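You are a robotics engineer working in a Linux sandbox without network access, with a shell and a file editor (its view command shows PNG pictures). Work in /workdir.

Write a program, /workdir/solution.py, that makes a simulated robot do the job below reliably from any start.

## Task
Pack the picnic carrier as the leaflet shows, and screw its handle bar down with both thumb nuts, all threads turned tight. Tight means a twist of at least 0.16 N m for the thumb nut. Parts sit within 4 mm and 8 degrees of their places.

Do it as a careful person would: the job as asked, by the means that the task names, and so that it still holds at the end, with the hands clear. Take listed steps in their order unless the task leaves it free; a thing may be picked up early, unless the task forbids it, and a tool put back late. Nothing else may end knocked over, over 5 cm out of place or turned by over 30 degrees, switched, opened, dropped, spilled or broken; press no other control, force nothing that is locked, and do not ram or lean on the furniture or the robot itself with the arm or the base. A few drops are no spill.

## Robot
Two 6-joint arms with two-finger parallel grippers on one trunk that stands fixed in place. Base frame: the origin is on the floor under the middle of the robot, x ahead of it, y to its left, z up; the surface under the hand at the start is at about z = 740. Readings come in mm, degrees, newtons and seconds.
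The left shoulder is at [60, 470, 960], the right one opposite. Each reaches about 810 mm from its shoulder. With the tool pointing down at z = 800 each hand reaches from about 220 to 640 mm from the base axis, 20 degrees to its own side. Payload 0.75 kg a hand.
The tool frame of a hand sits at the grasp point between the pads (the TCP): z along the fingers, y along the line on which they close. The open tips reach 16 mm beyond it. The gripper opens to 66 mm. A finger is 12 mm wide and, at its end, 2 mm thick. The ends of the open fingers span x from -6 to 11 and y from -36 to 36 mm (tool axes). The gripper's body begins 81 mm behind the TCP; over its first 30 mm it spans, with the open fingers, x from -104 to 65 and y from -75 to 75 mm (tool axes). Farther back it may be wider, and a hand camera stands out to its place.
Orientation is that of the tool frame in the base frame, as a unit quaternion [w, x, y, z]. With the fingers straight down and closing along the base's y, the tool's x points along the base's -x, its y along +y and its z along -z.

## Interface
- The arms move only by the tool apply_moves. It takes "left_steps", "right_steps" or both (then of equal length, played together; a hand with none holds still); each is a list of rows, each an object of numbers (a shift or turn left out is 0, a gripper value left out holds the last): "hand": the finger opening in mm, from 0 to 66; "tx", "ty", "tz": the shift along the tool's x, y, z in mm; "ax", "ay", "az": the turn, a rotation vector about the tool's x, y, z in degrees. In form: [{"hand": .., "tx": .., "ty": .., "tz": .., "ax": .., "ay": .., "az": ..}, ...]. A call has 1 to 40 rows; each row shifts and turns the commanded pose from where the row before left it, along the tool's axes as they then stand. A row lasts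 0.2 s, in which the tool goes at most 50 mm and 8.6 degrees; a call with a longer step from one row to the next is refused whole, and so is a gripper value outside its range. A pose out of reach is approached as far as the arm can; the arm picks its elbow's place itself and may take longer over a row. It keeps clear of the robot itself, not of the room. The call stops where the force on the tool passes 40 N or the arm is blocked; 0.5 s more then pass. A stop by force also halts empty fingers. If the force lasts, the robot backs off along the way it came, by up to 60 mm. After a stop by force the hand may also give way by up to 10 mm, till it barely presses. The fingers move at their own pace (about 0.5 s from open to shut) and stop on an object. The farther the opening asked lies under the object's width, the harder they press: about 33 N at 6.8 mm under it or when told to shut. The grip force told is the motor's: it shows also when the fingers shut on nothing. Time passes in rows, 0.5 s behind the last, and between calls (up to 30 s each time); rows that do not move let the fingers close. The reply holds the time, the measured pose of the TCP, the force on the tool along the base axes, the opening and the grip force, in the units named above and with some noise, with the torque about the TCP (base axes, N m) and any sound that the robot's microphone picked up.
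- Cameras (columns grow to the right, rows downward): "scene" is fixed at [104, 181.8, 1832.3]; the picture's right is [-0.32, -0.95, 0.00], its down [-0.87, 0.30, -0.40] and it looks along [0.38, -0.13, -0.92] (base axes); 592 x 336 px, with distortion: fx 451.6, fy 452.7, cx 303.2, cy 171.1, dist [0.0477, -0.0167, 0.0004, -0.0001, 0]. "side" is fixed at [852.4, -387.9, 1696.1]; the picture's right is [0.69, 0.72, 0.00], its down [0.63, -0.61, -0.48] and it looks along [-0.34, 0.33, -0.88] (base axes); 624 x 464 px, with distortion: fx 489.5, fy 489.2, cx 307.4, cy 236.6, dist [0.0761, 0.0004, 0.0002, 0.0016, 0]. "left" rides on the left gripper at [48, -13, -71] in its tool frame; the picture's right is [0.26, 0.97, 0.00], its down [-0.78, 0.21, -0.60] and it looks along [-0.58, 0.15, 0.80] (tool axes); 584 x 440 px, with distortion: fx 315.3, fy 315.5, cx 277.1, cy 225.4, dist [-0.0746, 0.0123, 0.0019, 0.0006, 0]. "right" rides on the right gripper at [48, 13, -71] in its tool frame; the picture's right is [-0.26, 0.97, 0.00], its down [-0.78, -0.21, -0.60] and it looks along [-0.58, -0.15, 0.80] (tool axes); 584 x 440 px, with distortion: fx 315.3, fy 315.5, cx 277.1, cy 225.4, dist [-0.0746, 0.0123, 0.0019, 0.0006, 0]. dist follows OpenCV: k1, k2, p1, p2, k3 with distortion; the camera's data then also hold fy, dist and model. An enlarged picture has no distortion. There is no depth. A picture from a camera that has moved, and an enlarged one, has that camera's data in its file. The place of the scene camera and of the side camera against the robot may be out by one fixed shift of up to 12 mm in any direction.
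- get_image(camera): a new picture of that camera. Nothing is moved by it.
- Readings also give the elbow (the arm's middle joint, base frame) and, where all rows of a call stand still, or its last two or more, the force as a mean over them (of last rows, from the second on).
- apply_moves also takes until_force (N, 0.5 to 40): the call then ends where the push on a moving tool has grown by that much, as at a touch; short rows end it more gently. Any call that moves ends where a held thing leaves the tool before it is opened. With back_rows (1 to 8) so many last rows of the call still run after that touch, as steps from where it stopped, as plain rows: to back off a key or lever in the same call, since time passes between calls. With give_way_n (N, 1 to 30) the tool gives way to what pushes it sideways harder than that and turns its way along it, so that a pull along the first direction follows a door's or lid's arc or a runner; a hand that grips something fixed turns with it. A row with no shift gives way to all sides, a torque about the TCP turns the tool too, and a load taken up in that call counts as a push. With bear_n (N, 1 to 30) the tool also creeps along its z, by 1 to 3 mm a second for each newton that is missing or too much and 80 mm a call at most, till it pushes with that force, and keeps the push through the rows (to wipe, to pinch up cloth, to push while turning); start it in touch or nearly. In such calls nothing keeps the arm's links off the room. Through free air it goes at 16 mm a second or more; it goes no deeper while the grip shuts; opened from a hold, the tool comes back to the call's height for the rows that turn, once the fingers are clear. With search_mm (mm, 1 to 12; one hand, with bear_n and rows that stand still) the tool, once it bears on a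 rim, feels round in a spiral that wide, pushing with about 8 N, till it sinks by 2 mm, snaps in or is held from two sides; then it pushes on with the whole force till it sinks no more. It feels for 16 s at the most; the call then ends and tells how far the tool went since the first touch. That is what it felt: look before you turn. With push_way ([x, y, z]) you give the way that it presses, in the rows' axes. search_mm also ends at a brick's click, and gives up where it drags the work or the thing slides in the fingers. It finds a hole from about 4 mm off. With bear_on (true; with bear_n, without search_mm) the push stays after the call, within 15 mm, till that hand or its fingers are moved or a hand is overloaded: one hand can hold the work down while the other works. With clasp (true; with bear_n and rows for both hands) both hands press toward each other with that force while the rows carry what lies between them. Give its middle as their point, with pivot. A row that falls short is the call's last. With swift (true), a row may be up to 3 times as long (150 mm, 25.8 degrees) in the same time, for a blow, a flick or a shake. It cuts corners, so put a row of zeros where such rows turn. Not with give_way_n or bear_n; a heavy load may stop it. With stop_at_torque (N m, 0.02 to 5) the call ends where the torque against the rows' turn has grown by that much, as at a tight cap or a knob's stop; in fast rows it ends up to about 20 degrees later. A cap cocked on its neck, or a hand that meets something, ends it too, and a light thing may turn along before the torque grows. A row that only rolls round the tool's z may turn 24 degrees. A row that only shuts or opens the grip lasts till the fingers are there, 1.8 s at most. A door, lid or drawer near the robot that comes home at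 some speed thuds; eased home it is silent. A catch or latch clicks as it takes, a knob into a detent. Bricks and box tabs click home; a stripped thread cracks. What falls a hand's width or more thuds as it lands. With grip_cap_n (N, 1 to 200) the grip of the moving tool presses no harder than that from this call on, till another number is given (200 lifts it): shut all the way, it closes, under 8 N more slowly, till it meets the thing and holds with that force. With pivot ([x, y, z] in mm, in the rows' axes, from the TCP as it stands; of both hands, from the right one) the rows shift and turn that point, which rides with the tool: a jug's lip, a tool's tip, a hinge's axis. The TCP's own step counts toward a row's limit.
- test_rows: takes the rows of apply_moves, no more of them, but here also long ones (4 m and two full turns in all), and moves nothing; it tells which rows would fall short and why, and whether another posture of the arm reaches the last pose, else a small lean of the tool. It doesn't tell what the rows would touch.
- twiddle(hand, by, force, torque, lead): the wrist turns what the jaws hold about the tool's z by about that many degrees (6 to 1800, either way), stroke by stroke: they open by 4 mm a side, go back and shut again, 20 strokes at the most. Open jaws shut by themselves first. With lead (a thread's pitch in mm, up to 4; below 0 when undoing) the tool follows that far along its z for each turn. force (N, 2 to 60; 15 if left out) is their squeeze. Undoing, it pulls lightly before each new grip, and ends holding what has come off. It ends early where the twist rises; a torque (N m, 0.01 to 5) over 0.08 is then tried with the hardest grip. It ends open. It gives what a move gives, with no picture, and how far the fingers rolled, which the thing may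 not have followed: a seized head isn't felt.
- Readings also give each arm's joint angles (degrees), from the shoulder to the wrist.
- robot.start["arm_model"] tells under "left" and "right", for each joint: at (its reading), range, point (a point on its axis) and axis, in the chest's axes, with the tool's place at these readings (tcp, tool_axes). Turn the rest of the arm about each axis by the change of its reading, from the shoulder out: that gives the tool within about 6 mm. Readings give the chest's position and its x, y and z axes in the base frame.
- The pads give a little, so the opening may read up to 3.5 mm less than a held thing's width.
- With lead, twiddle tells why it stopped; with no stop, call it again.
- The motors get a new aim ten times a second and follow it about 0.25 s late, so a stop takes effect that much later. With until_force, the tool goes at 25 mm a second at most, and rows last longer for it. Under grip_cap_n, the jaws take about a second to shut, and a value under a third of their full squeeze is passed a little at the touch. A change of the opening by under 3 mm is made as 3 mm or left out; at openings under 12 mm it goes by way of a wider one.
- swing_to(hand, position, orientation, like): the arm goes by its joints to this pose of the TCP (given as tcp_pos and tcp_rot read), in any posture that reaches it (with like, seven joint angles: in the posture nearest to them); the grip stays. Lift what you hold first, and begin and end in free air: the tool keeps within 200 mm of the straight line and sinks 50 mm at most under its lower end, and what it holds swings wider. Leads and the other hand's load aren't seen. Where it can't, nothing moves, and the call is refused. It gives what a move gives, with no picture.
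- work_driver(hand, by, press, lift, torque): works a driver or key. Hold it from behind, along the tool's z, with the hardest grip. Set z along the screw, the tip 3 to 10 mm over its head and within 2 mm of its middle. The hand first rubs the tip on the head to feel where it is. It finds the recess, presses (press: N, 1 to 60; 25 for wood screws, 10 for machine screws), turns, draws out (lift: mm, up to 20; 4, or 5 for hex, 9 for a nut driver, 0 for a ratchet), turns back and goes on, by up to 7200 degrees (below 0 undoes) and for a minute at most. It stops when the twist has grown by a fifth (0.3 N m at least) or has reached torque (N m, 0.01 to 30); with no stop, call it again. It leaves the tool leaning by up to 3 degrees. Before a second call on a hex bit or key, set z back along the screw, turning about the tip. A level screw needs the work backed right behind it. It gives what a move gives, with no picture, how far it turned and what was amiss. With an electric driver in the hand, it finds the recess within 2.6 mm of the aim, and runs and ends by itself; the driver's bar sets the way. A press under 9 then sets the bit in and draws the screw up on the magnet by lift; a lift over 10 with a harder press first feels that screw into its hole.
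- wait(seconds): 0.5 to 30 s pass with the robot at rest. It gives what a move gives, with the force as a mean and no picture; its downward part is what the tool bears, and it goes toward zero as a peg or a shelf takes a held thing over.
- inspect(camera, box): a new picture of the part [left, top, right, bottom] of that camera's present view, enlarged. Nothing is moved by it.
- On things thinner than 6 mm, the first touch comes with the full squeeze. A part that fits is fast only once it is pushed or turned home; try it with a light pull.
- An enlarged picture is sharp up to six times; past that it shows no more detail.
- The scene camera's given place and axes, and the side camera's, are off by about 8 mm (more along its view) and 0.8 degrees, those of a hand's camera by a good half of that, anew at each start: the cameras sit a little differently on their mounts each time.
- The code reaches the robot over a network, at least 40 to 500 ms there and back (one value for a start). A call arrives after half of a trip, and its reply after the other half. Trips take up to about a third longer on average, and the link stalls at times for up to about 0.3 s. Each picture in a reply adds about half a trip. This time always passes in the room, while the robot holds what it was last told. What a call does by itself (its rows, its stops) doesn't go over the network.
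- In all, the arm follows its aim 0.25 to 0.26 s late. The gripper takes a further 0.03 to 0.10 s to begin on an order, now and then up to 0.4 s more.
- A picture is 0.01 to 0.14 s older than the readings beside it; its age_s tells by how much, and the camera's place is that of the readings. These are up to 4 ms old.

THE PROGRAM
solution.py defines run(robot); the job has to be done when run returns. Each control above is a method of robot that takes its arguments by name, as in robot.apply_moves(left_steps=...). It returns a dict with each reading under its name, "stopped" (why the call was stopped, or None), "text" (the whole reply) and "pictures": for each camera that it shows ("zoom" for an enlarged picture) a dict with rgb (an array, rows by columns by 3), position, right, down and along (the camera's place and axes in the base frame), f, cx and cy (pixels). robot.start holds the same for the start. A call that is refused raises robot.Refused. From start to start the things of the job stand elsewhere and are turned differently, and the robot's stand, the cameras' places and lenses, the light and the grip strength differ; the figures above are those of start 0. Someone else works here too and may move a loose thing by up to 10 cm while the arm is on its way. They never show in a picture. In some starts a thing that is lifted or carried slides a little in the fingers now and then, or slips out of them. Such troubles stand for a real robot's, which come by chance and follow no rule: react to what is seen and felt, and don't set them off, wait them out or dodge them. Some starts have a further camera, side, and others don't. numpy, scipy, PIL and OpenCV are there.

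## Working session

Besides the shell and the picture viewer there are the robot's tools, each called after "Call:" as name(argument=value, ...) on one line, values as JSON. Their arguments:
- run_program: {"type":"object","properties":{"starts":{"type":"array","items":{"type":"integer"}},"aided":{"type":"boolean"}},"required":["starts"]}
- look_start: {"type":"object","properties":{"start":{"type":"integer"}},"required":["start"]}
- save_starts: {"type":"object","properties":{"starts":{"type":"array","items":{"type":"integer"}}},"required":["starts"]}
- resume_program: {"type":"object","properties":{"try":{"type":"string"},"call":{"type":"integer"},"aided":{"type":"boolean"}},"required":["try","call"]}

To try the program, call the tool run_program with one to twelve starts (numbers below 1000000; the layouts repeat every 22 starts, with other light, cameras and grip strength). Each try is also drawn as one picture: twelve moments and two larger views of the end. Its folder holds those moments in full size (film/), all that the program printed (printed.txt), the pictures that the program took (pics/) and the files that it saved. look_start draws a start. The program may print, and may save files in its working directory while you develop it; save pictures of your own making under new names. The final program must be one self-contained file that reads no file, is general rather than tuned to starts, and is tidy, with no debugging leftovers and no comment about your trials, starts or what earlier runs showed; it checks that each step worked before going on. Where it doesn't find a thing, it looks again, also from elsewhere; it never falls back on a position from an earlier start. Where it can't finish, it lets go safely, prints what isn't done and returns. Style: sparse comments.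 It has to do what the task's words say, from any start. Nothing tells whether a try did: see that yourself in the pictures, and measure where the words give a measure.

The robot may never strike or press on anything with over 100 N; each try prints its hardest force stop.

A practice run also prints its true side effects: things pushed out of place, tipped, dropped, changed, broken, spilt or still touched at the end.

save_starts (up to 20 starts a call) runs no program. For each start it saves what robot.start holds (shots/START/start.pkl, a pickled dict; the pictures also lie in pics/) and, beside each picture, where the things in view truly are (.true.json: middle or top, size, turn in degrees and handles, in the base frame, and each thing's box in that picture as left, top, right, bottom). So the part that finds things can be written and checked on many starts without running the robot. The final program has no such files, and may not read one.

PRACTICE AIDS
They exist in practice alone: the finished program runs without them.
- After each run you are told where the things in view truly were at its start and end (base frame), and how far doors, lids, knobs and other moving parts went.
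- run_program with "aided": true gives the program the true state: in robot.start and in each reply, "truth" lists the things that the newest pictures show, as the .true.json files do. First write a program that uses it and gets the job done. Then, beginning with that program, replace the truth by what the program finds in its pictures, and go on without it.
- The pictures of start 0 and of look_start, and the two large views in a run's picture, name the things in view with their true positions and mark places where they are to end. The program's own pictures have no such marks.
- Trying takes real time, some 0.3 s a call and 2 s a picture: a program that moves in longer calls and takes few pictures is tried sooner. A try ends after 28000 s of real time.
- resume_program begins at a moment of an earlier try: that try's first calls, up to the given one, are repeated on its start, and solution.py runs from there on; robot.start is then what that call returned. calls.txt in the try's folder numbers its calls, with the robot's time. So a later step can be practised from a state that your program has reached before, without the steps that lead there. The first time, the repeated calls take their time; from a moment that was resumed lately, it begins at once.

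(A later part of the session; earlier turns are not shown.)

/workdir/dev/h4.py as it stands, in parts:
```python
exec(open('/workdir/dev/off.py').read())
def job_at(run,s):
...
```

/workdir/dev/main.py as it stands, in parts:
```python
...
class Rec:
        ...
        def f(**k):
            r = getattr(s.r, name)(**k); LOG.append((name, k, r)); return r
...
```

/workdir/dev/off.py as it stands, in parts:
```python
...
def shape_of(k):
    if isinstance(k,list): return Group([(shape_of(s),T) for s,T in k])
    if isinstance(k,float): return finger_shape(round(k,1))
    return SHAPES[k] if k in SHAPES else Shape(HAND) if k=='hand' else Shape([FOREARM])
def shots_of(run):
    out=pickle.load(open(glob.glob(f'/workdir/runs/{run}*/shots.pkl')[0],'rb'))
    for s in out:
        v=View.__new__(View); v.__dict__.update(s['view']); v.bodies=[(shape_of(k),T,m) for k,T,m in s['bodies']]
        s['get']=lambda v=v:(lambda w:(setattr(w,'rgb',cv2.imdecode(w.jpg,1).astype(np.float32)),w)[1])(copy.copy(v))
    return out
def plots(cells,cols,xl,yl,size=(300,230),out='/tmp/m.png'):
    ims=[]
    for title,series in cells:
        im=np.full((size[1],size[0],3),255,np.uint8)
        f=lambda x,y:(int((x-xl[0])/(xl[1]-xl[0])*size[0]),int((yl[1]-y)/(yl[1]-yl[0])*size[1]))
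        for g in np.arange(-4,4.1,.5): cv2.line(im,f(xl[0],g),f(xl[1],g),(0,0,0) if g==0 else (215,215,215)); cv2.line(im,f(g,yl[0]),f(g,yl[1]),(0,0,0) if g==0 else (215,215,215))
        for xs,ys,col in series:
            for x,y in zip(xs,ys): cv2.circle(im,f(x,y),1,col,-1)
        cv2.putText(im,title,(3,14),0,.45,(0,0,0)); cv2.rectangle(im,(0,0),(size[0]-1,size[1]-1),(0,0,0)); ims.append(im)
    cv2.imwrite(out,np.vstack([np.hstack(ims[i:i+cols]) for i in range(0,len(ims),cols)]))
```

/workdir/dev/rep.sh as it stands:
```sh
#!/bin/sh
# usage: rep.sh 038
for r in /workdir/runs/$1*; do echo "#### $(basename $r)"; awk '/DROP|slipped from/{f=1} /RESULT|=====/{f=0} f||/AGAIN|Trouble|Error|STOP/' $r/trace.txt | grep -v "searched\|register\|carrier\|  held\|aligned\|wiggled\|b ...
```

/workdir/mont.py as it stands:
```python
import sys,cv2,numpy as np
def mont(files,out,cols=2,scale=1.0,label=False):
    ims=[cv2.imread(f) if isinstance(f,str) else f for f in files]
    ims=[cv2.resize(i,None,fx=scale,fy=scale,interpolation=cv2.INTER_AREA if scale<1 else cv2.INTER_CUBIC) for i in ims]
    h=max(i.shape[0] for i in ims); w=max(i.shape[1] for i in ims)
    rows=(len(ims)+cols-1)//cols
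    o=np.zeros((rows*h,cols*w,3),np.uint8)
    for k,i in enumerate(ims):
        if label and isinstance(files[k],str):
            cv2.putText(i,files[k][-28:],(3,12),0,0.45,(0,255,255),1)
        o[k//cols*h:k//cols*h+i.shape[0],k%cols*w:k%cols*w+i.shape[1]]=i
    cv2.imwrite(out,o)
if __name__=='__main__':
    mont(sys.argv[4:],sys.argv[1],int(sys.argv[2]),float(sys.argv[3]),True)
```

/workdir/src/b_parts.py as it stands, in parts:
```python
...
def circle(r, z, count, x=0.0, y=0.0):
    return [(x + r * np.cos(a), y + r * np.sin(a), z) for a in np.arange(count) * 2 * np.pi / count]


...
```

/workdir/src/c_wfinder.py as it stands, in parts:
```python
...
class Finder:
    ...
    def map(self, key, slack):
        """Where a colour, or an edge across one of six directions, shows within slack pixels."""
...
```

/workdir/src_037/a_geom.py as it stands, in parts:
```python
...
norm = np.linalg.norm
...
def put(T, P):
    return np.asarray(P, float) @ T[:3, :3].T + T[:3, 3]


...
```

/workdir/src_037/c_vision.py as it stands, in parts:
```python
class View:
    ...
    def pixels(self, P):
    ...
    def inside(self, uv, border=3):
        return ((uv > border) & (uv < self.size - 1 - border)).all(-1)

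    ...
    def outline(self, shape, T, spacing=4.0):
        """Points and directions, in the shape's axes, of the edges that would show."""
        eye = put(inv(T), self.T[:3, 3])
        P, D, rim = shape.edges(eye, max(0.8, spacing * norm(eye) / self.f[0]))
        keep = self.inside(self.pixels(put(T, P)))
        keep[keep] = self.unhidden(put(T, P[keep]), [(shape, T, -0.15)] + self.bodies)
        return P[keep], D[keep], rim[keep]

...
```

Call:
run_program(starts=[26,27,28,29,30,31,32,33], aided=true)

```text
start 26: the program ran to its end; ended at 848 s after 532 calls; force stops 0; side effects: none; picture: runs/039_start26/film.png
truly, at the start (base frame, mm): carrier frame middle [394.0, -10.0, 836.0], turned 178.0 degrees; green tier middle [578.0, 336.0, 763.0], turned 119.0 degrees; white tier middle [361.0, 351.0, 763.0], turned 35.0 degrees; pink tier middle [531.0, 172.0, 763.0], turned 93.0 degrees; cross divider middle [314.0, -342.0, 755.0], turned 9.0 degrees; tier lid middle [331.0, 170.0, 754.0], turned 143.0 degrees; sake flask middle [561.0, -200.0, 798.0], turned -141.0 degrees; sake cup middle [588.0, -22.0, 754.0], turned 172.0 degrees; sake flask middle [325.0, -183.0, 798.0], turned 71.0 degrees; sake cup middle [440.0, -249.0, 754.0], turned -87.0 degrees; spice shaker middle [407.0, -350.0, 780.0], turned 17.0 degrees; handle bar middle [496.0, -519.0, 765.0], turned -52.0 degrees; thumb nut middle [419.0, -157.0, 748.0], turned -6.0 degrees; thumb nut middle [242.0, -136.0, 748.0], turned -60.0 degrees; leaflet middle [745.0, -60.0, 873.0], turned -92.0 degrees
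truly, at the end (base frame, mm): carrier frame middle [365.0, -44.0, 836.0], turned 149.0 degrees; green tier middle [405.0, -68.0, 778.0], turned -121.0 degrees; white tier middle [405.0, -68.0, 820.0], turned -121.0 degrees; pink tier middle [406.0, -68.0, 862.0], turned 58.0 degrees; cross divider middle [404.0, -67.0, 778.0], turned 150.0 degrees; tier lid middle [405.0, -68.0, 895.0], turned -121.0 degrees; sake flask middle [342.0, 8.0, 812.0], turned 38.0 degrees; sake cup middle [588.0, -22.0, 754.0], turned 172.0 degrees; sake flask middle [308.0, -49.0, 812.0], turned -122.0 degrees; sake cup middle [309.0, -48.0, 864.0], turned 112.0 degrees; spice shaker middle [287.0, 3.0, 794.0], turned 151.0 degrees; handle bar middle [496.0, -519.0, 765.0], turned -52.0 degrees; thumb nut middle [522.0, -320.0, 748.0], turned -36.0 degrees; thumb nut middle [242.0, -136.0, 748.0], turned -60.0 degrees
Trouble('no grip takes the cup where it is')
END ['cup', 'bar', 'nut', 'nut']

start 27: the program ran to its end; ended at 572 s after 234 calls; force stops 0; side effects: none; picture: runs/039_start27/film.png
truly, at the start (base frame, mm): carrier frame middle [463.0, 0.0, 836.0], turned 104.0 degrees; green tier middle [680.0, 508.0, 763.0], turned -36.0 degrees; white tier middle [358.0, 448.0, 763.0], turned 28.0 degrees; pink tier middle [664.0, 265.0, 763.0], turned -120.0 degrees; cross divider middle [308.0, -252.0, 755.0], turned -3.0 degrees; tier lid middle [351.0, 265.0, 754.0], turned 148.0 degrees; sake flask middle [480.0, -191.0, 798.0], turned -116.0 degrees; sake cup middle [637.0, -122.0, 754.0], turned -180.0 degrees; sake flask middle [529.0, -286.0, 798.0], turned 6.0 degrees; sake cup middle [291.0, -39.0, 754.0], turned 113.0 degrees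; spice shaker middle [397.0, -193.0, 780.0], turned 43.0 degrees; handle bar middle [550.0, -394.0, 765.0], turned 7.0 degrees; thumb nut middle [421.0, -319.0, 748.0], turned 103.0 degrees; thumb nut middle [593.0, -188.0, 748.0], turned 105.0 degrees
truly, at the end (base frame, mm): carrier frame middle [463.0, 0.0, 836.0], turned 104.0 degrees; green tier middle [680.0, 508.0, 763.0], turned -36.0 degrees; white tier middle [358.0, 448.0, 763.0], turned 28.0 degrees; pink tier middle [664.0, 265.0, 763.0], turned -120.0 degrees; cross divider middle [313.0, -258.0, 755.0], turned 29.0 degrees; tier lid middle [351.0, 265.0, 754.0], turned 148.0 degrees; sake flask middle [480.0, -191.0, 798.0], turned -116.0 degrees; sake cup middle [637.0, -122.0, 754.0], turned -180.0 degrees; sake flask middle [529.0, -286.0, 798.0], turned 6.0 degrees; sake cup middle [323.0, -207.0, 754.0], turned 97.0 degrees; spice shaker middle [397.0, -193.0, 780.0], turned 43.0 degrees; handle bar middle [550.0, -394.0, 765.0], turned 7.0 degrees; thumb nut middle [421.0, -319.0, 748.0], turned 103.0 degrees; thumb nut middle [593.0, -188.0, 748.0], turned 105.0 degrees
Trouble('the cup is not in the fingers')
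END ['green tier', 'divider', 'white tier', 'pink tier', 'lid', 'shaker', 'flask', 'flask', 'cup', 'cup', 'bar', 'nut', 'nut']

start 28: the program ran to its end; ended at 3376 s after 1117 calls; force stops 0; side effects: none; picture: runs/039_start28/film.png
truly, at the start (base frame, mm): carrier frame middle [478.0, 117.0, 836.0], turned -5.0 degrees; green tier middle [529.0, 479.0, 763.0], turned -43.0 degrees; white tier middle [354.0, 501.0, 763.0], turned 160.0 degrees; pink tier middle [518.0, 304.0, 763.0], turned 172.0 degrees; cross divider middle [321.0, -155.0, 755.0], turned 12.0 degrees; tier lid middle [325.0, 284.0, 754.0], turned -178.0 degrees; sake flask middle [323.0, -274.0, 798.0], turned 48.0 degrees; sake cup middle [419.0, -14.0, 754.0], turned -155.0 degrees; sake flask middle [554.0, -142.0, 798.0], turned 115.0 degrees; sake cup middle [674.0, -248.0, 754.0], turned 140.0 degrees; spice shaker middle [429.0, -129.0, 780.0], turned -116.0 degrees; handle bar middle [413.0, -363.0, 765.0], turned 178.0 degrees; thumb nut middle [500.0, -14.0, 748.0], turned 145.0 degrees; thumb nut middle [603.0, -51.0, 748.0], turned 161.0 degrees
truly, at the end (base frame, mm): carrier frame middle [381.0, 2.0, 836.0], turned -60.0 degrees; green tier middle [357.0, 42.0, 778.0], turned 30.0 degrees; white tier middle [357.0, 42.0, 820.0], turned 120.0 degrees; pink tier middle [357.0, 42.0, 862.0], turned -150.0 degrees; tier lid middle [357.0, 43.0, 895.0], turned 120.0 degrees; sake flask middle [432.0, -23.0, 812.0], turned -132.0 degrees; sake cup middle [376.0, -55.0, 864.0], turned -32.0 degrees; sake flask middle [375.0, -56.0, 812.0], turned 85.0 degrees; sake cup middle [432.0, -23.0, 864.0], turned -74.0 degrees; spice shaker middle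 [426.0, -77.0, 794.0], turned -48.0 degrees; handle bar middle [489.0, -144.0, 757.0], turned 158.0 degrees; thumb nut middle [578.0, -281.0, 748.0], turned 143.0 degrees; thumb nut middle [603.0, -51.0, 748.0], turned 161.0 degrees
Trouble('the bar is not where it was')
END ['bar', 'nut', 'nut']

start 29: the program ran to its end; ended at 401 s after 179 calls; force stops 0; side effects: none; picture: runs/039_start29/film.png
truly, at the start (base frame, mm): carrier frame middle [516.0, 6.0, 836.0], turned -25.0 degrees; green tier middle [638.0, 462.0, 763.0], turned -98.0 degrees; white tier middle [463.0, 460.0, 763.0], turned -122.0 degrees; pink tier middle [630.0, 238.0, 763.0], turned -61.0 degrees; cross divider middle [412.0, -224.0, 755.0], turned -87.0 degrees; tier lid middle [393.0, 217.0, 754.0], turned -151.0 degrees; sake flask middle [322.0, -213.0, 798.0], turned 2.0 degrees; sake cup middle [563.0, -153.0, 754.0], turned 97.0 degrees; sake flask middle [631.0, -284.0, 798.0], turned 50.0 degrees; sake cup middle [479.0, -333.0, 754.0], turned -173.0 degrees; spice shaker middle [678.0, -142.0, 780.0], turned -116.0 degrees; handle bar middle [579.0, -480.0, 765.0], turned 150.0 degrees; thumb nut middle [508.0, -263.0, 748.0], turned -126.0 degrees; thumb nut middle [334.0, -66.0, 748.0], turned -108.0 degrees
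truly, at the end (base frame, mm): carrier frame middle [352.0, 18.0, 836.0], turned -91.0 degrees; green tier middle [353.0, 65.0, 778.0], turned -1.0 degrees; white tier middle [463.0, 460.0, 763.0], turned -122.0 degrees; pink tier middle [630.0, 238.0, 763.0], turned -61.0 degrees; cross divider middle [339.0, 79.0, 796.0], turned -141.0 degrees; tier lid middle [375.0, 260.0, 754.0], turned -90.0 degrees; sake flask middle [322.0, -213.0, 798.0], turned 2.0 degrees; sake cup middle [563.0, -153.0, 754.0], turned 97.0 degrees; sake flask middle [631.0, -284.0, 798.0], turned 50.0 degrees; sake cup middle [479.0, -333.0, 754.0], turned -173.0 degrees; spice shaker middle [678.0, -142.0, 780.0], turned -116.0 degrees; handle bar middle [579.0, -480.0, 765.0], turned 150.0 degrees; thumb nut middle [508.0, -263.0, 748.0], turned -126.0 degrees; thumb nut middle [509.0, -393.0, 748.0], turned 168.0 degrees
Trouble('no grip takes the divider where it is')
END ['divider', 'white tier', 'pink tier', 'lid', 'shaker', 'flask', 'flask', 'cup', 'cup', 'bar', 'nut', 'nut']

start 30: the program ran to its end; ended at 1505 s after 930 calls; force stops 0; side effects: none; picture: runs/039_start30/film.png
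truly, at the start (base frame, mm): carrier frame middle [446.0, 41.0, 836.0], turned 89.0 degrees; green tier middle [667.0, 529.0, 763.0], turned -108.0 degrees; white tier middle [450.0, 500.0, 763.0], turned -103.0 degrees; pink tier middle [579.0, 289.0, 763.0], turned 146.0 degrees; cross divider middle [323.0, -161.0, 755.0], turned 80.0 degrees; tier lid middle [362.0, 341.0, 754.0], turned -76.0 degrees; sake flask middle [725.0, -229.0, 798.0], turned -57.0 degrees; sake cup middle [325.0, 169.0, 754.0], turned 38.0 degrees; sake flask middle [594.0, -213.0, 798.0], turned -74.0 degrees; sake cup middle [474.0, -181.0, 754.0], turned -41.0 degrees; spice shaker middle [560.0, -116.0, 780.0], turned 132.0 degrees; handle bar middle [473.0, -379.0, 765.0], turned 70.0 degrees; thumb nut middle [584.0, -34.0, 748.0], turned 72.0 degrees; thumb nut middle [308.0, -57.0, 748.0], turned 35.0 degrees
truly, at the end (base frame, mm): carrier frame middle [340.0, -19.0, 836.0], turned -90.0 degrees; green tier middle [340.0, 28.0, 778.0], turned 0.0 degrees; white tier middle [340.0, 28.0, 820.0], turned -179.0 degrees; pink tier middle [340.0, 28.0, 862.0], turned -179.0 degrees; cross divider middle [340.0, 28.0, 778.0], turned -90.0 degrees; tier lid middle [339.0, 28.0, 895.0], turned -89.0 degrees; sake flask middle [373.0, -66.0, 812.0], turned 49.0 degrees; sake cup middle [374.0, -66.0, 864.0], turned 77.0 degrees; sake flask middle [308.0, -66.0, 812.0], turned 46.0 degrees; sake cup middle [308.0, -67.0, 864.0], turned -101.0 degrees; spice shaker middle [340.0, -110.0, 794.0], turned -62.0 degrees; handle bar middle [340.0, -19.0, 938.0], turned 90.0 degrees; thumb nut middle [339.0, 100.0, 931.0], turned -72.0 degrees; thumb nut middle [341.0, -138.0, 931.0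], turned 23.0 degrees
FINISHED real 1019
END []

start 31: the program ran to its end; ended at 2030 s after 1249 calls; force stops 0; side effects: none; picture: runs/039_start31/film.png
truly, at the start (base frame, mm): carrier frame middle [468.0, 184.0, 836.0], turned -178.0 degrees; green tier middle [661.0, 521.0, 763.0], turned 0.0 degrees; white tier middle [417.0, 502.0, 763.0], turned -137.0 degrees; pink tier middle [612.0, 355.0, 763.0], turned 9.0 degrees; cross divider middle [440.0, -86.0, 755.0], turned -128.0 degrees; tier lid middle [427.0, 333.0, 754.0], turned -87.0 degrees; sake flask middle [353.0, 31.0, 798.0], turned -128.0 degrees; sake cup middle [583.0, -11.0, 754.0], turned 52.0 degrees; sake flask middle [566.0, -168.0, 798.0], turned -95.0 degrees; sake cup middle [384.0, -291.0, 754.0], turned -80.0 degrees; spice shaker middle [487.0, 41.0, 780.0], turned 90.0 degrees; handle bar middle [576.0, -303.0, 765.0], turned -158.0 degrees; thumb nut middle [636.0, 92.0, 748.0], turned 79.0 degrees; thumb nut middle [629.0, -138.0, 748.0], turned -77.0 degrees
truly, at the end (base frame, mm): carrier frame middle [382.0, -21.0, 836.0], turned -92.0 degrees; green tier middle [383.0, 26.0, 778.0], turned -2.0 degrees; white tier middle [383.0, 25.0, 820.0], turned 88.0 degrees; pink tier middle [383.0, 25.0, 862.0], turned -2.0 degrees; tier lid middle [382.0, 25.0, 895.0], turned -2.0 degrees; sake flask middle [348.0, -66.0, 812.0], turned -159.0 degrees; sake cup middle [413.0, -69.0, 864.0], turned -122.0 degrees; sake flask middle [413.0, -68.0, 812.0], turned 121.0 degrees; sake cup middle [349.0, -66.0, 864.0], turned 2.0 degrees; spice shaker middle [379.0, -112.0, 794.0], turned -37.0 degrees; handle bar middle [382.0, -22.0, 938.0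], turned -92.0 degrees; thumb nut middle [386.0, 98.0, 931.0], turned 37.0 degrees; thumb nut middle [378.0, -140.0, 931.0], turned -109.0 degrees
FINISHED real 1430
END []

start 32: the program ran to its end; ended at 1438 s after 889 calls; force stops 0; side effects: none; picture: runs/039_start32/film.png
truly, at the start (base frame, mm): carrier frame middle [431.0, 75.0, 836.0], turned 151.0 degrees; green tier middle [642.0, 474.0, 763.0], turned 104.0 degrees; white tier middle [390.0, 535.0, 763.0], turned -99.0 degrees; pink tier middle [614.0, 319.0, 763.0], turned -72.0 degrees; cross divider middle [516.0, -206.0, 755.0], turned 3.0 degrees; tier lid middle [383.0, 288.0, 754.0], turned -115.0 degrees; sake flask middle [427.0, -415.0, 798.0], turned 8.0 degrees; sake cup middle [397.0, -105.0, 754.0], turned 99.0 degrees; sake flask middle [292.0, -283.0, 798.0], turned -172.0 degrees; sake cup middle [636.0, 160.0, 754.0], turned -125.0 degrees; spice shaker middle [618.0, -105.0, 780.0], turned -149.0 degrees; handle bar middle [477.0, -350.0, 765.0], turned 0.0 degrees; thumb nut middle [616.0, -241.0, 748.0], turned 143.0 degrees; thumb nut middle [321.0, -213.0, 748.0], turned 111.0 degrees
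truly, at the end (base frame, mm): carrier frame middle [350.0, -5.0, 836.0], turned -79.0 degrees; green tier middle [342.0, 41.0, 778.0], turned -169.0 degrees; white tier middle [342.0, 41.0, 820.0], turned -80.0 degrees; pink tier middle [342.0, 41.0, 862.0], turned -80.0 degrees; cross divider middle [341.0, 40.0, 778.0], turned 11.0 degrees; tier lid middle [342.0, 40.0, 895.0], turned -170.0 degrees; sake flask middle [327.0, -58.0, 812.0], turned 154.0 degrees; sake cup middle [328.0, -59.0, 864.0], turned 144.0 degrees; sake flask middle [392.0, -45.0, 812.0], turned 123.0 degrees; sake cup middle [391.0, -46.0, 864.0], turned 171.0 degrees; spice shaker middle [366.0, -95.0, 794.0], turned 117.0 degrees; handle bar middle [350.0, -4.0, 938.0], turned 100.0 degrees; thumb nut middle [328.0, 112.0, 931.0], turned 64.0 degrees; thumb nut middle [372.0, -122.0, 931.0], turned -159.0 degrees
FINISHED real 1012
END []

start 33: the program ran to its end; ended at 311 s after 116 calls; force stops 0; side effects: none; picture: runs/039_start33/film.png
truly, at the start (base frame, mm): carrier frame middle [478.0, 9.0, 836.0], turned -92.0 degrees; green tier middle [635.0, 430.0, 763.0], turned 167.0 degrees; white tier middle [464.0, 518.0, 763.0], turned -1.0 degrees; pink tier middle [567.0, 269.0, 763.0], turned -97.0 degrees; cross divider middle [329.0, -73.0, 755.0], turned -10.0 degrees; tier lid middle [363.0, 319.0, 754.0], turned 144.0 degrees; sake flask middle [542.0, -252.0, 798.0], turned -93.0 degrees; sake cup middle [363.0, 106.0, 754.0], turned 4.0 degrees; sake flask middle [649.0, -250.0, 798.0], turned -67.0 degrees; sake cup middle [698.0, -429.0, 754.0], turned -118.0 degrees; spice shaker middle [614.0, -122.0, 780.0], turned 71.0 degrees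; handle bar middle [443.0, -356.0, 765.0], turned -22.0 degrees; thumb nut middle [368.0, -171.0, 748.0], turned 162.0 degrees; thumb nut middle [301.0, -234.0, 748.0], turned -177.0 degrees; leaflet middle [764.0, 109.0, 873.0], turned -89.0 degrees
truly, at the end (base frame, mm): carrier frame middle [478.0, 9.0, 836.0], turned -92.0 degrees; green tier middle [635.0, 430.0, 763.0], turned 167.0 degrees; white tier middle [464.0, 518.0, 763.0], turned -1.0 degrees; pink tier middle [567.0, 269.0, 763.0], turned -97.0 degrees; cross divider middle [329.0, -73.0, 755.0], turned -10.0 degrees; tier lid middle [363.0, 319.0, 754.0], turned 144.0 degrees; sake flask middle [542.0, -252.0, 798.0], turned -93.0 degrees; sake cup middle [393.0, 72.0, 758.0], turned -45.0 degrees; sake flask middle [649.0, -250.0, 798.0], turned -67.0 degrees; sake cup middle [698.0, -429.0, 754.0], turned -118.0 degrees; spice shaker middle [614.0, -122.0, 780.0], turned 71.0 degrees; handle bar middle [443.0, -356.0, 765.0], turned -22.0 degrees; thumb nut middle [368.0, -171.0, 748.0], turned 162.0 degrees; thumb nut middle [301.0, -234.0, 748.0], turned -177.0 degrees
Trouble('no grip takes the cup where it is')
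END ['green tier', 'divider', 'white tier', 'pink tier', 'lid', 'shaker', 'flask', 'flask', 'cup', 'cup', 'bar', 'nut', 'nut']
```

```bash
cd /workdir && for s in 26 27 29 33; do sh dev/rep.sh 039_start$s 170 | head -48; done
```

```text
#### 039_start26
115 AGAIN the green tier is no longer under the hand
118 AGAIN the green tier stands elsewhere
129 DROP green tier 15 17 [410.95 -61.77 951.29]
130   TRUTH [('green tier', [481.0, -14.0, 775.0], 15)]
142   adrift 0.44 ((0.62), 0.70, 0.98) [473.08 -15.84 754.28] 14.55
142 search green tier 0.62 [473.08 -15.84 754.28] 14.55
142 put right green tier 14.55 2.83 0 0.00
144 spot green tier 0.46 0.64 [-0.42 -1.12 -2.02  0.09  0.09 -0.23] 0.77
161   adrift 0.36 None None None
161 spot green tier 0.36 0.66 [ 0.33 -1.11  0.02 -0.01 -0.02  0.07] 0.68
161 fetch green tier 1.29 0 [400.66 -65.76]
163 spot green tier 0.50 0.61 [-0.25 -0.38  0.48  0.05  0.02 -0.  ] 0.87
266 DROP pink tier 4 12 [503.86  52.65 843.11]
267   TRUTH [('pink tier', [533.0, 165.0, 763.0], 0)]
279 search pink tier 0.77 [526.01 167.78 740.  ] 0.00
279 fetch pink tier 2.69 0 [400.27 -66.95]
281   adrift 0.44 ((0.22), 0.32, 0.80) [528.54 167.94 739.45] 2.49
281 spot pink tier 0.44 0.64 [ 0.2   0.26 -0.19  0.05  0.02 -0.08] 0.87
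316 DROP lid 3 17 [361.25 115.12 785.59]
317   TRUTH [('tier lid', [338.0, 157.0, 754.0], 0)]
329   adrift 0.32 ((0.47), 0.82, 1.0) [331.71 158.16 742.69] 5.10
329 search lid 0.47 [331.71 158.16 742.69] 5.10
329 fetch lid 5.23 0 [400.57 -66.4 ]
333 spot lid 0.51 0.59 [-1.57 -0.94 -2.69  3.58  3.63  0.  ] 1.00
333 AGAIN the lid stands elsewhere
334 fetch lid 5.04 0 [400.31 -66.54]
338 spot lid 0.52 0.62 [-0.22 -0.14 -0.    0.02 -0.   -0.02] 1.00
402 DROP flask 6 22 [ 324.03 -136.43  853.46]
403   TRUTH [('sake flask', [328.0, -158.0, 798.0], 0)]
415   adrift 0.49 ((0.49), 0.64, 0.98) [ 321.79 -158.03  736.36] 0.11
415 search flask 0.49 [ 322.44 -157.76  740.  ] 0.00
415 fetch flask 0.00 0 [301.94 -47.89]
417   adrift 0.27 ((0.27), 0.52, 1.0) [ 322.69 -157.77  739.78] 0.18
417 spot flask 0.27 0.52 [ 0.09  0.06  0.01 -0.   -0.01  0.  ] 1.00
480 DROP cup 4 23 [ 427.48 -218.67  805.42]
481   TRUTH [('sake cup', [437.0, -248.0, 754.0], 0)]
493 search cup 0.51 [ 432.27 -247.42  740.  ] 0.00
493 fetch cup 0.00 0 [302.04 -48.74]
495   adrift 0.34 ((0.35), 0.47, 1.0) [ 432.04 -247.56  739.47] 2.77
495 spot cup 0.34 0.46 [-0.41  0.18  0.01 -0.   -0.    0.01] 1.00
520 AGAIN no grip takes the cup where it seems to be
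<run_path>.Trouble: no grip takes the cup where it is
#### 039_start27
68 DROP cup 9 16 [ 371.08 -255.66  808.57]
69   TRUTH [('sake cup', [320.0, -203.0, 754.0], 180)]
81   adrift None ((0.28), 0.45, 0.97) [ 322.9  -202.79  798.1 ] 158.83
81 search cup 0.28 [ 322.9  -202.79  798.1 ] 158.83
91   adrift None None None None
91 search cup None None None
93   adrift None ((0.26), 0.50, 0.91) [ 320.88 -205.61  768.51] 158.22
93 search cup 0.26 [ 320.88 -205.61  768.51] 158.22
95   adrift None ((0.28), 0.61, 0.89) [ 320.49 -204.01  767.16] 159.34
95 search cup 0.28 [ 320.49 -204.01  767.16] 159.34
95 put right cup 159.34 16.57 1 132.00
97   adrift None ((0.23), 0.35, 1.0) [ 324.25 -199.24  798.29] 99.87
97 spot cup 0.24 0.35 [  3.76   4.77  31.14  94.   -10.48 148.88] 1.00
97 AGAIN the cup lies another way up
98 put right cup 99.87 11.60 1 90.00
100   adrift None None None None
100 spot cup 0.14 0.25 [ -9.54 -11.52  -0.6   -0.02  -0.79   0.61] 1.00
100 AGAIN the cup is not where it was
112   adrift None ((0.27), 0.55, 1.02) [411.3  -71.13 779.64] 88.50
112 search cup 0.27 [411.3  -71.13 779.64] 88.50
122   adrift None None None None
122 search cup None None None
124   adrift 0.22 ((0.27), 0.38, 1.0) [ 324.27 -223.61  790.93] 97.52
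124 search cup 0.28 [ 324.27 -223.61  790.93] 97.52
126   adrift None ((0.26), 0.57, 0.88) [ 320.29 -204.06  767.25] 160.15
126 search cup 0.27 [ 320.29 -204.06  767.25] 160.15
128   adrift None ((0.23), 0.43, 0.88) [ 321.28 -200.94  767.19] 159.72
128 search cup 0.23 [ 321.28 -200.94  767.19] 159.72
130   adrift None ((0.20), 0.46, 0.96) [ 459.7  -100.12  781.43] 96.36
130 search cup 0.20 [ 459.7  -100.12  781.43] 96.36
132   adrift None None None None
132 search cup None None None
134   adrift None ((0.32), 0.56, 1.0) [ 277.05 -297.12  786.57] 78.60
134 search cup 0.32 [ 277.05 -297.12  786.57] 78.60
137   adrift None ((0.38), 0.46, 0.98) [ 323.79 -202.43  771.72] 158.84
137 search cup 0.38 [ 323.79 -202.43  771.72] 158.84
140   adrift None ((0.20), 0.54, 1.0) [409.27 -72.58 774.77] 78.85
140 search cup 0.21 [409.27 -72.58 774.77] 78.85
140 put right cup 78.85 11.32 1 90.00
142   adrift None None None None
142 spot cup 0.11 0.21 [11.2  -4.73 -0.37  1.08 -3.28 -0.95] 0.99
142 AGAIN the cup is not where it was
154   adrift None ((0.23), 0.38, 1.0) [ 320.84 -205.34  770.63] 18.77
154 search cup 0.24 [ 320.84 -205.34  770.63] 18.77
164   adrift None None None None
164 search cup None None None
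166   adrift None ((0.28), 0.46, 0.94) [ 314.64 -197.32  790.  ] 155.50
#### 039_start29
74 DROP nut 15 20 [ 507.24 -450.51  786.82]
75   TRUTH [('thumb nut', [509.0, -393.0, 748.0], 0)]
87 search nut 0.50 [ 505.66 -397.07  740.  ] 0.00
87 carry right 17 24 2.82
89 spot frame 0.42 0.60 [ 0.18  0.28  0.92  0.01 -0.01  0.14] 0.62
102   lifted 25 [-6.29 -6.91  5.44 -1.65  1.34  0.38]
105   carried [ 3.97  4.33 -0.    0.   -0.   -0.24] [ 0.14 -0.46 15.3  -0.83  1.13 -0.34] 4.80
110 spot frame 0.34 0.66 [ 0.13 -0.51  0.86  0.06 -0.04  0.18] 0.76
161 DROP divider 19 21 [349.52  67.35 901.29]
162   TRUTH [('cross divider', [339.0, 79.0, 796.0], 147)]
174   adrift None ((0.54), 0.62, 0.9) [340.75  84.65 766.04] 31.24
174 search divider 0.55 [340.75  84.65 766.04] 31.24
174 put right divider 31.24 1.53 0 10.00
176   adrift None ((0.24), 0.42, 0.85) [328.17  52.29 764.58] 30.20
176 spot divider 0.24 0.43 [-12.58 -32.36  -1.46 -60.35   9.56  10.87] 0.86
176 AGAIN the divider stands elsewhere
177 put right divider 30.20 inf None None
Traceback (most recent call last):
<run_path>.Trouble: no grip takes the divider where it is
#### 039_start33
54 DROP cup 7 20 [422.05 245.86 847.31]
55   TRUTH [('sake cup', [393.0, 72.0, 758.0], 155)]
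67   adrift None None None None
67 search cup None None None
77   adrift 0.21 ((0.29), 0.64, 1.25) [422.43 118.67 786.6 ] 120.60
77 search cup 0.29 [422.43 118.67 786.6 ] 120.60
79   adrift None ((0.25), 0.42, 1.37) [404.8  106.41 774.89] 75.81
79 search cup 0.26 [404.8  106.41 774.89] 75.81
81   adrift None ((0.25), 0.46, 1.0) [529.04 186.75 798.13] 73.49
81 search cup 0.25 [529.04 186.75 798.13] 73.49
83   adrift None None None None
83 search cup None None None
85   adrift 0.24 None None None
85 search cup 0.24 [387.16  73.64 769.  ] 180.00
87   adrift 0.26 None None None
87 search cup 0.26 [ 695.39 -394.03  761.38] 97.20
89   adrift 0.32 None None None
89 search cup 0.32 [383.69  58.14 761.38] 97.20
91   adrift None None None None
91 search cup None None None
94   adrift None ((0.21), 0.39, 1.0) [359.35 293.73 752.29] 0.91
94 search cup 0.21 [359.35 293.73 752.29] 0.91
96   adrift 0.22 None None None
96 search cup 0.22 [384.91  84.39 761.38] 97.20
98   adrift None None None None
98 search cup None None None
100   adrift None None None None
100 search cup None None None
102   adrift 0.22 ((0.25), 0.43, 1.0) [362.41 289.36 754.79] 22.38
102 search cup 0.22 [393.26  85.06 740.  ] 0.00
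104   adrift None None None None
104 search cup None None None
104 put right cup 97.20 13.66 1 90.00
107   adrift None ((0.24), 0.31, 0.98) [323.08 -50.08 801.  ] 158.65
107 spot cup 0.25 0.31 [ -60.61 -108.22   39.62  -12.69   98.2   -12.06] 0.98
107 AGAIN the cup lies another way up
108 put right cup 158.65 15.17 1 132.00
110   adrift None ((0.21), 0.35, 0.63) [436.38 -53.49 797.54] 174.95
110 spot cup 0.21 0.36 [113.3   -3.4   -3.46 -15.3   -9.88 -48.92] 0.64
110 AGAIN the cup stands elsewhere
111 put right cup 174.95 17.03 1 132.00
113   adrift None ((0.25), 0.43, 0.62) [497.07 -32.85 751.99] 24.50
113 spot cup 0.26 0.44 [  60.68   20.63  -45.55   60.14 -138.51   -1.34] 0.63
113 AGAIN the cup lies another way up
114 put right cup 24.50 inf None None
Traceback (most recent call last):
<run_path>.Trouble: no grip takes the cup where it is
```

```bash
cd /workdir && ls runs/039_start27/o0{09,10,13}* runs/039_start33/o0{08,09,10}* | tr '\n' ' '; cat > dev/crop.py <<'E'
exec(open('/workdir/dev/off.py').read())
# usage: crop.py run x y z from to [show] [radius_mm]
run=sys.argv[1]; p=np.array(list(map(float,sys.argv[2:5]))); a,b=map(int,sys.argv[5:7]); show=sys.argv[7] if len(sys.argv)>7 else ''; rad=float(sys.argv[8]) if len(sys.argv)>8 else 50
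ims=[]
for s in shots_of(run):
    if a<=s['n']<=b and show in s['show']:
        v=s['get'](); u=v.pixels(p)
        if not v.inside(u): continue
        r=rad*v.f[0]/norm(p-v.T[:3,3]); k=130/r
        im=cv2.warpAffine(v.rgb[...,::-1].clip(0,255).astype(np.uint8),np.c_[k*np.eye(2),130-k*u],(260,260),flags=cv2.INTER_CUBIC)
        if os.environ.get('OV'):
            for sh,T in s['items']:
                for w in v.pixels(put(T,v.outline(shape_of(sh),T)[0])): cv2.circle(im,tuple((((w-u)*k+130)*16).astype(int)),8,(255,255,0),-1,cv2.LINE_AA,4)
        cv2.putText(im,f"{s['n']} {s['show']}",(3,14),0,.5,(0,255,255)); ims.append(im)
ims=ims[:15]
while len(ims)%5: ims.append(ims[0]*0)
cv2.imwrite('/tmp/m.png',np.vstack([np.hstack(ims[i:i+5]) for i in range(0,len(ims),5)]))
E
python3 dev/crop.py 039_start27 320 -203 754 80 140; cp /tmp/m.png /tmp/m1.png; python3 dev/crop.py 039_start33 393 72 758 60 107
```

```text
runs/039_start27/o0091_0reg.jpg runs/039_start27/o0091_1search.jpg runs/039_start27/o0093_2search.jpg runs/039_start27/o0095_3search.jpg runs/039_start27/o0097_4spot.jpg runs/039_start27/o0100_5spot.jpg runs/039_start27/o0130_3search.jpg runs/039_start27/o0132_4search.jpg runs/039_start27/o0134_5search.jpg runs/039_start27/o0137_6search.jpg runs/039_start33/o0081_1search.jpg runs/039_start33/o0083_2search.jpg runs/039_start33/o0085_3search.jpg runs/039_start33/o0087_4search.jpg runs/039_start33/o0089_5search.jpg runs/039_start33/o0091_6search.jpg runs/039_start33/o0094_7search.jpg runs/039_start33/o0096_8search.jpg runs/039_start33/o0098_9search.jpg runs/039_start33/o0100_0search.jpg runs/039_start33/o0102_1search.jpg runs/039_start33/o0104_2search.jpg runs/039_start33/o0107_3spot.jpg 
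```

View /tmp/m1.png

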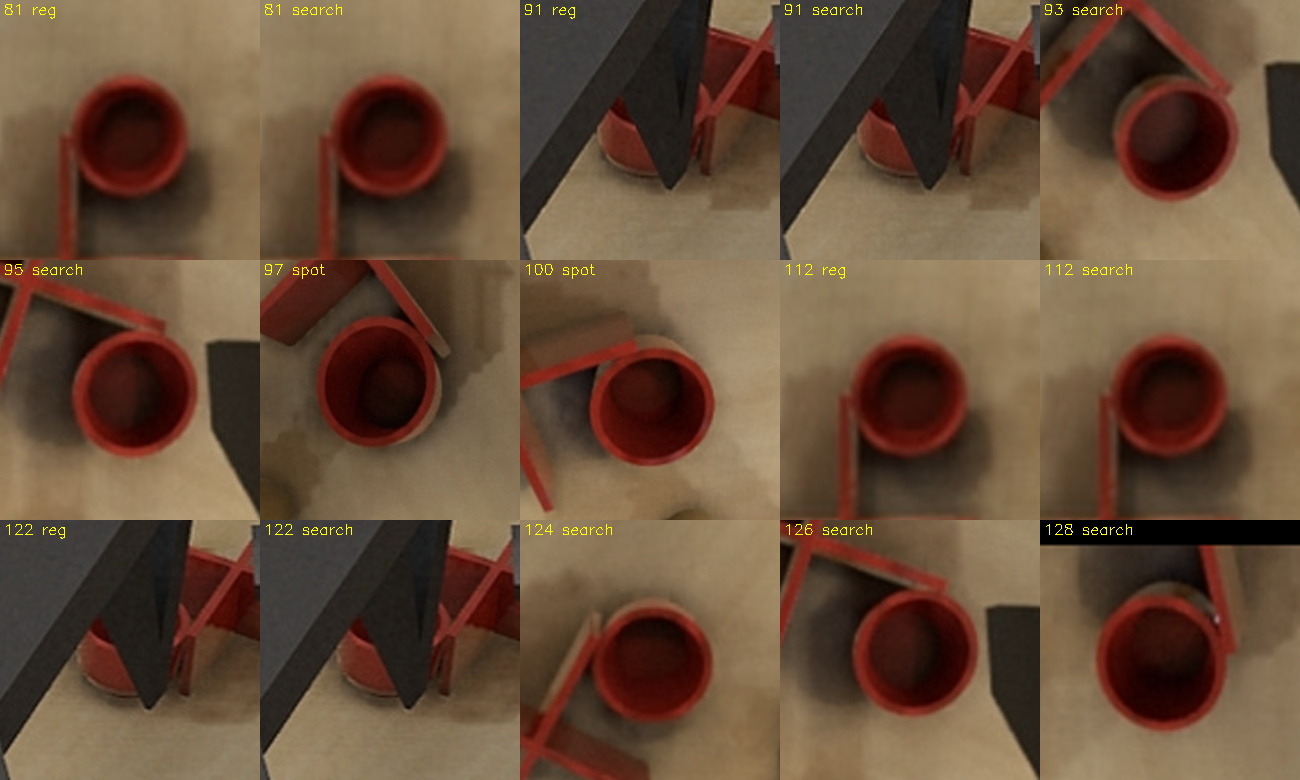

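View /tmp/m.png

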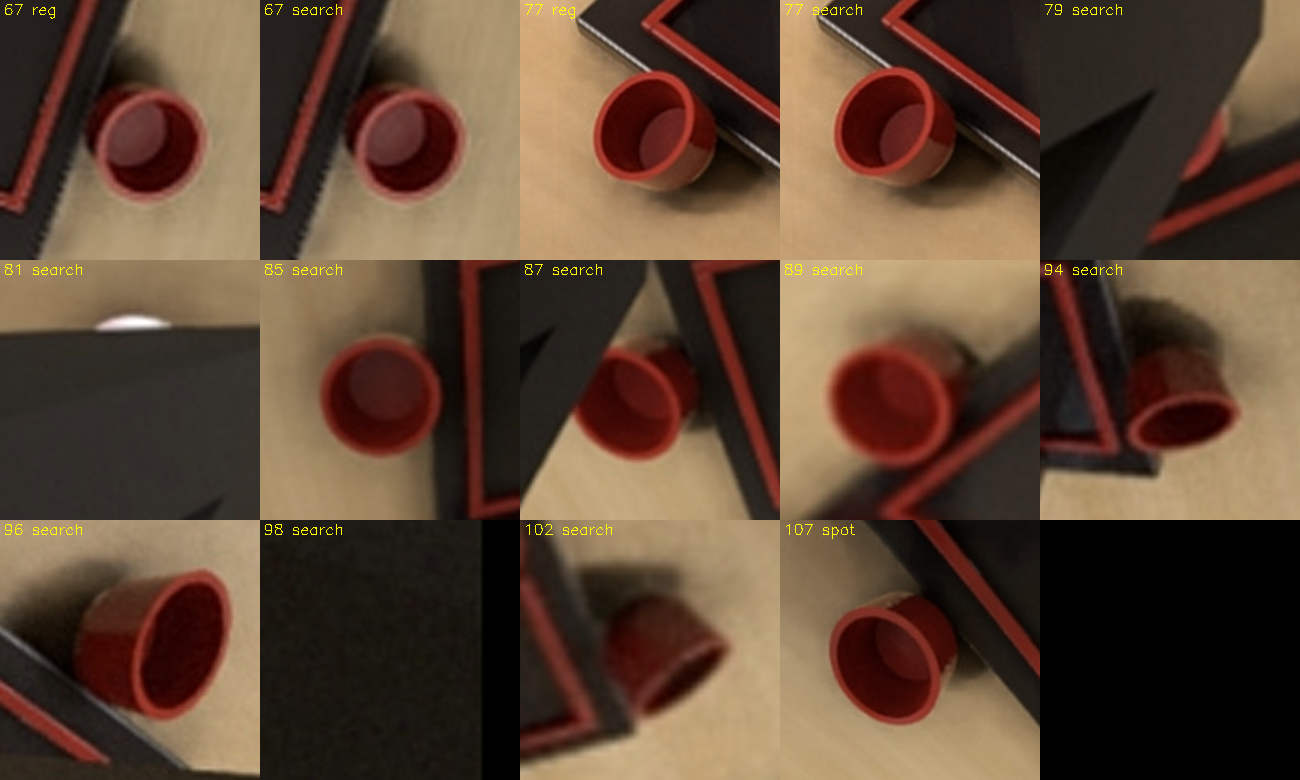

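```bash
cd /workdir && cat dev/slips.py; timeout 500 python3 dev/slips.py 2>&1 | cut -c1-200 | tail -40; sed -n 1,200p src/e_calib.py | grep -n "def vantages" -A32
```

```text
import glob,pickle,numpy as np,os,re
np.set_printoptions(precision=0,suppress=True,linewidth=200)
for run in sorted(glob.glob('/workdir/runs/0[23]*')):
    if not os.path.exists(run+'/trace.txt') or not os.path.exists(run+'/log.pkl'): continue
    lines=open(run+'/trace.txt').read().split('\n'); L=None; took=None
    for l in lines:
        if ' took ' in l: took=l
        if 'slipped from' in l and 'AGAIN' in l and took:
            L=L or pickle.load(open(run+'/log.pkl','rb')); a=int(took.split()[0]); b=int(l.split()[0])
            if b>=len(L): continue
            s='left' if ' left ' in took else 'right'
            try: d=np.array(L[b][2][s+'_tcp_pos'])-L[a][2][s+'_tcp_pos']
            except KeyError: continue
            nm=l.split('the ')[1].split(' slipped')[0]
            after=[t for n in range(b,min(b+14,len(L))) for t in L[n][2].get('truth',[]) if t['tilt']>2]
            print(os.path.basename(run),nm,'calls',b-a,'dt %.1f'%(L[b][2]['time']-L[a][2]['time']),d,[x for x in L[b][2]['text'].split('\n') if 'sound' in x or 'heard' in x],[(t['name'],t['tilt']) for t in after[-1:]])
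030_start2 frame calls 6 dt 12.1 [-205.   42.   26.] [] []
030_start2 pink tier calls 1 dt 2.7 [ -65. -103.   64.] [] []
031_start11 lid calls 71 dt 101.7 [-26. -52.  24.] [] []
031_start14 flask calls 1 dt 2.1 [ 14.  46. 106.] [] []
031_start14 cup calls 1 dt 3.3 [-43.  56. 115.] [] []
032_start13 flask calls 1 dt 2.4 [60. 96. 49.] [] []
032_start13 flask calls 1 dt 2.6 [-139.   21.   22.] [] [('sake flask', 90)]
032_start17 white tier calls 1 dt 2.6 [  59. -196.   60.] [] []
032_start18 lid calls 1 dt 3.0 [  47. -115.  192.] [] [('tier lid', 4)]
037_start18 frame calls 5 dt 6.4 [-12.  -4.  20.] [] []
037_start18 frame calls 5 dt 7.1 [-1. -4. 15.] [] []
037_start18 green tier calls 3 dt 10.3 [-329. -440.   40.] [] []
037_start22 white tier calls 1 dt 3.6 [  75. -260.  130.] [] [('white tier', 9)]
037_start23 shaker calls 3 dt 8.7 [-55. 444.  76.] ['heard: thud'] [('spice shaker', 90)]
037_start23 nut calls 1 dt 3.7 [ 92. 150.  20.] [] [('thumb nut', 180)]
037_start24 frame calls 6 dt 12.5 [-142.  -45.   22.] [] []
038_start31 flask calls 1 dt 2.3 [  80. -119.   46.] [] []
039_start32 frame calls 5 dt 6.8 [-14. -19.  16.] [] []
18:def vantages(arm, target):
19-    """Joint positions, high over everything, from which the hand's camera has the target in view."""
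20-    eyes = np.array([(x, target[1] + y, z) for x in range(250, 560, 75) for y in range(-300, 301, 75) for z in (1070, 1130)])
21-    T = looking(arm, eyes[norm(eyes - target, axis=1) < 430], target)
22-    q = arm.joints(T)
23-    return q[arm.reaches(q) & (q[:, 2] > 30) & (np.abs(q[:, 3]) < 45) & (np.abs(q[:, 5]) < 145) & (T[:, 2, 2] < -0.8)
24-             & (T[:, 2, 3] > 985) & (T[:, 0, 3] < 560)]
25-
26-
27-def telling_views(arm, F, count):
28-    """The vantages over the frame at F that tell most about the arm's errors."""
29-    postures, gains = vantages(arm, put(F, 30 * Z)), []
30-    for q in postures:
31-        T, steps = arm.fk(q), 1e-3 * np.eye(6)
32-        M = inv(T) @ F
33-        mounts = np.array([T @ nudged(np.eye(4), step) @ M for step in steps])
34-        J = np.c_[1e3 * offset(arm.fk(q + steps) @ M, F).T, 1e3 * offset(mounts, F).T, np.eye(6)[:, [0, 1, 5]]]
35-        gains.append(J.T @ np.diag(1 / np.square([0.6, 0.6, 0.8, 0.15, 0.15, 0.15])) @ J)
36-    known, chosen = np.diag(1 / np.r_[ARM_DOUBT[:6], [0.6] * 3, [0.4] * 3, 50, 50, 20] ** 2), []
37-    for _ in range(min(count, len(postures))):
38-        k = np.linalg.slogdet(known + np.array(gains))[1].argmax()
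39-        known += gains[k]
40-        chosen.append(postures[k])
41-    return sorted(chosen, key=lambda q: q[5])
42-
43-
44-def find_mount(arm, views):
45-    """Where the camera sits on the hand, from the fingers' outlines. Returns the fit."""
46-    sights = []
47-    for view in views:
48-        alone = copy.copy(view)
49-        alone.T, alone.bodies = arm.told_eye, []
50-        sights.append((alone, Tips(view.gap)))
```

```bash
cd /workdir && grep -n "station\|clear\|search cup\|carry\|calibrated" runs/039_start26/trace.txt | cut -c1-170; tail -22 runs/039_start26/trace.txt | cut -c1-150 | head -14
```

```text
14:24 calibrated left 5 [-0.   -0.02  0.03 -4.04  2.53 -0.17] [-0.82  0.72  1.38] res [0.12 0.44 0.45 0.07 0.06 0.08]
25:35 calibrated right 5 [-0.36  0.01  0.12  1.73  1.03 -0.86] [-1.61  3.56  6.1 ] res [0.25 0.42 0.54 0.13 0.13 0.06]
36:46 search cup 0.51 [ 436.14 -248.36  740.  ] 0.00
37:46 search cup 0.31 [585.75 -17.79 740.  ] 0.00
44:56 search cup 0.63 [583.46 -19.64 740.  ] 0.00
47:56 station [389.53  -8.29] 178.41 -> [360. -40.] 150.00
48:56 clear nut 5.41 [ 414.61 -156.6 ] -> [ 515. -320.]
55:72 carry right 0 24 0.14
68:102 calibrated left 3 [ 1.83 -0.04  0.08 -4.03  2.53 -0.14] [-0.8   0.67  1.34] res [0.18 0.4  0.47 0.06 0.08 0.06]
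75:109 calibrated right 3 [-0.29  0.09  0.1   1.74  1.01 -0.85] [-1.57  3.57  6.01] res [0.41 0.66 0.81 0.13 0.12 0.17]
294:493 search cup 0.51 [ 432.27 -247.42  740.  ] 0.00
318:532 search cup 0.42 [582.77 -20.65 740.  ] 0.00
532 fetch cup inf None None
Traceback (most recent call last):
  File "solution.py", line 2127, in run
    JOB.append(job); (resume if RESUMED else Job.work)(job); print('FINISHED', f'real {time.time() - T0:.0f}')
                     ~~~~~~~~~~~~~~~~~~~~~~~~~~~~~~~~~^^^^^
  File "solution.py", line 2042, in work
    self.do_step(name, list(seats))
    ~~~~~~~~~~~~^^^^^^^^^^^^^^^^^^^
  File "solution.py", line 2048, in do_step
    part, seat = self.persist(self.pack, name, seats)
                 ~~~~~~~~~~~~^^^^^^^^^^^^^^^^^^^^^^^^
  File "solution.py", line 1699, in persist
    return action(*arguments)
  File "solution.py", line 1871, in pack
```

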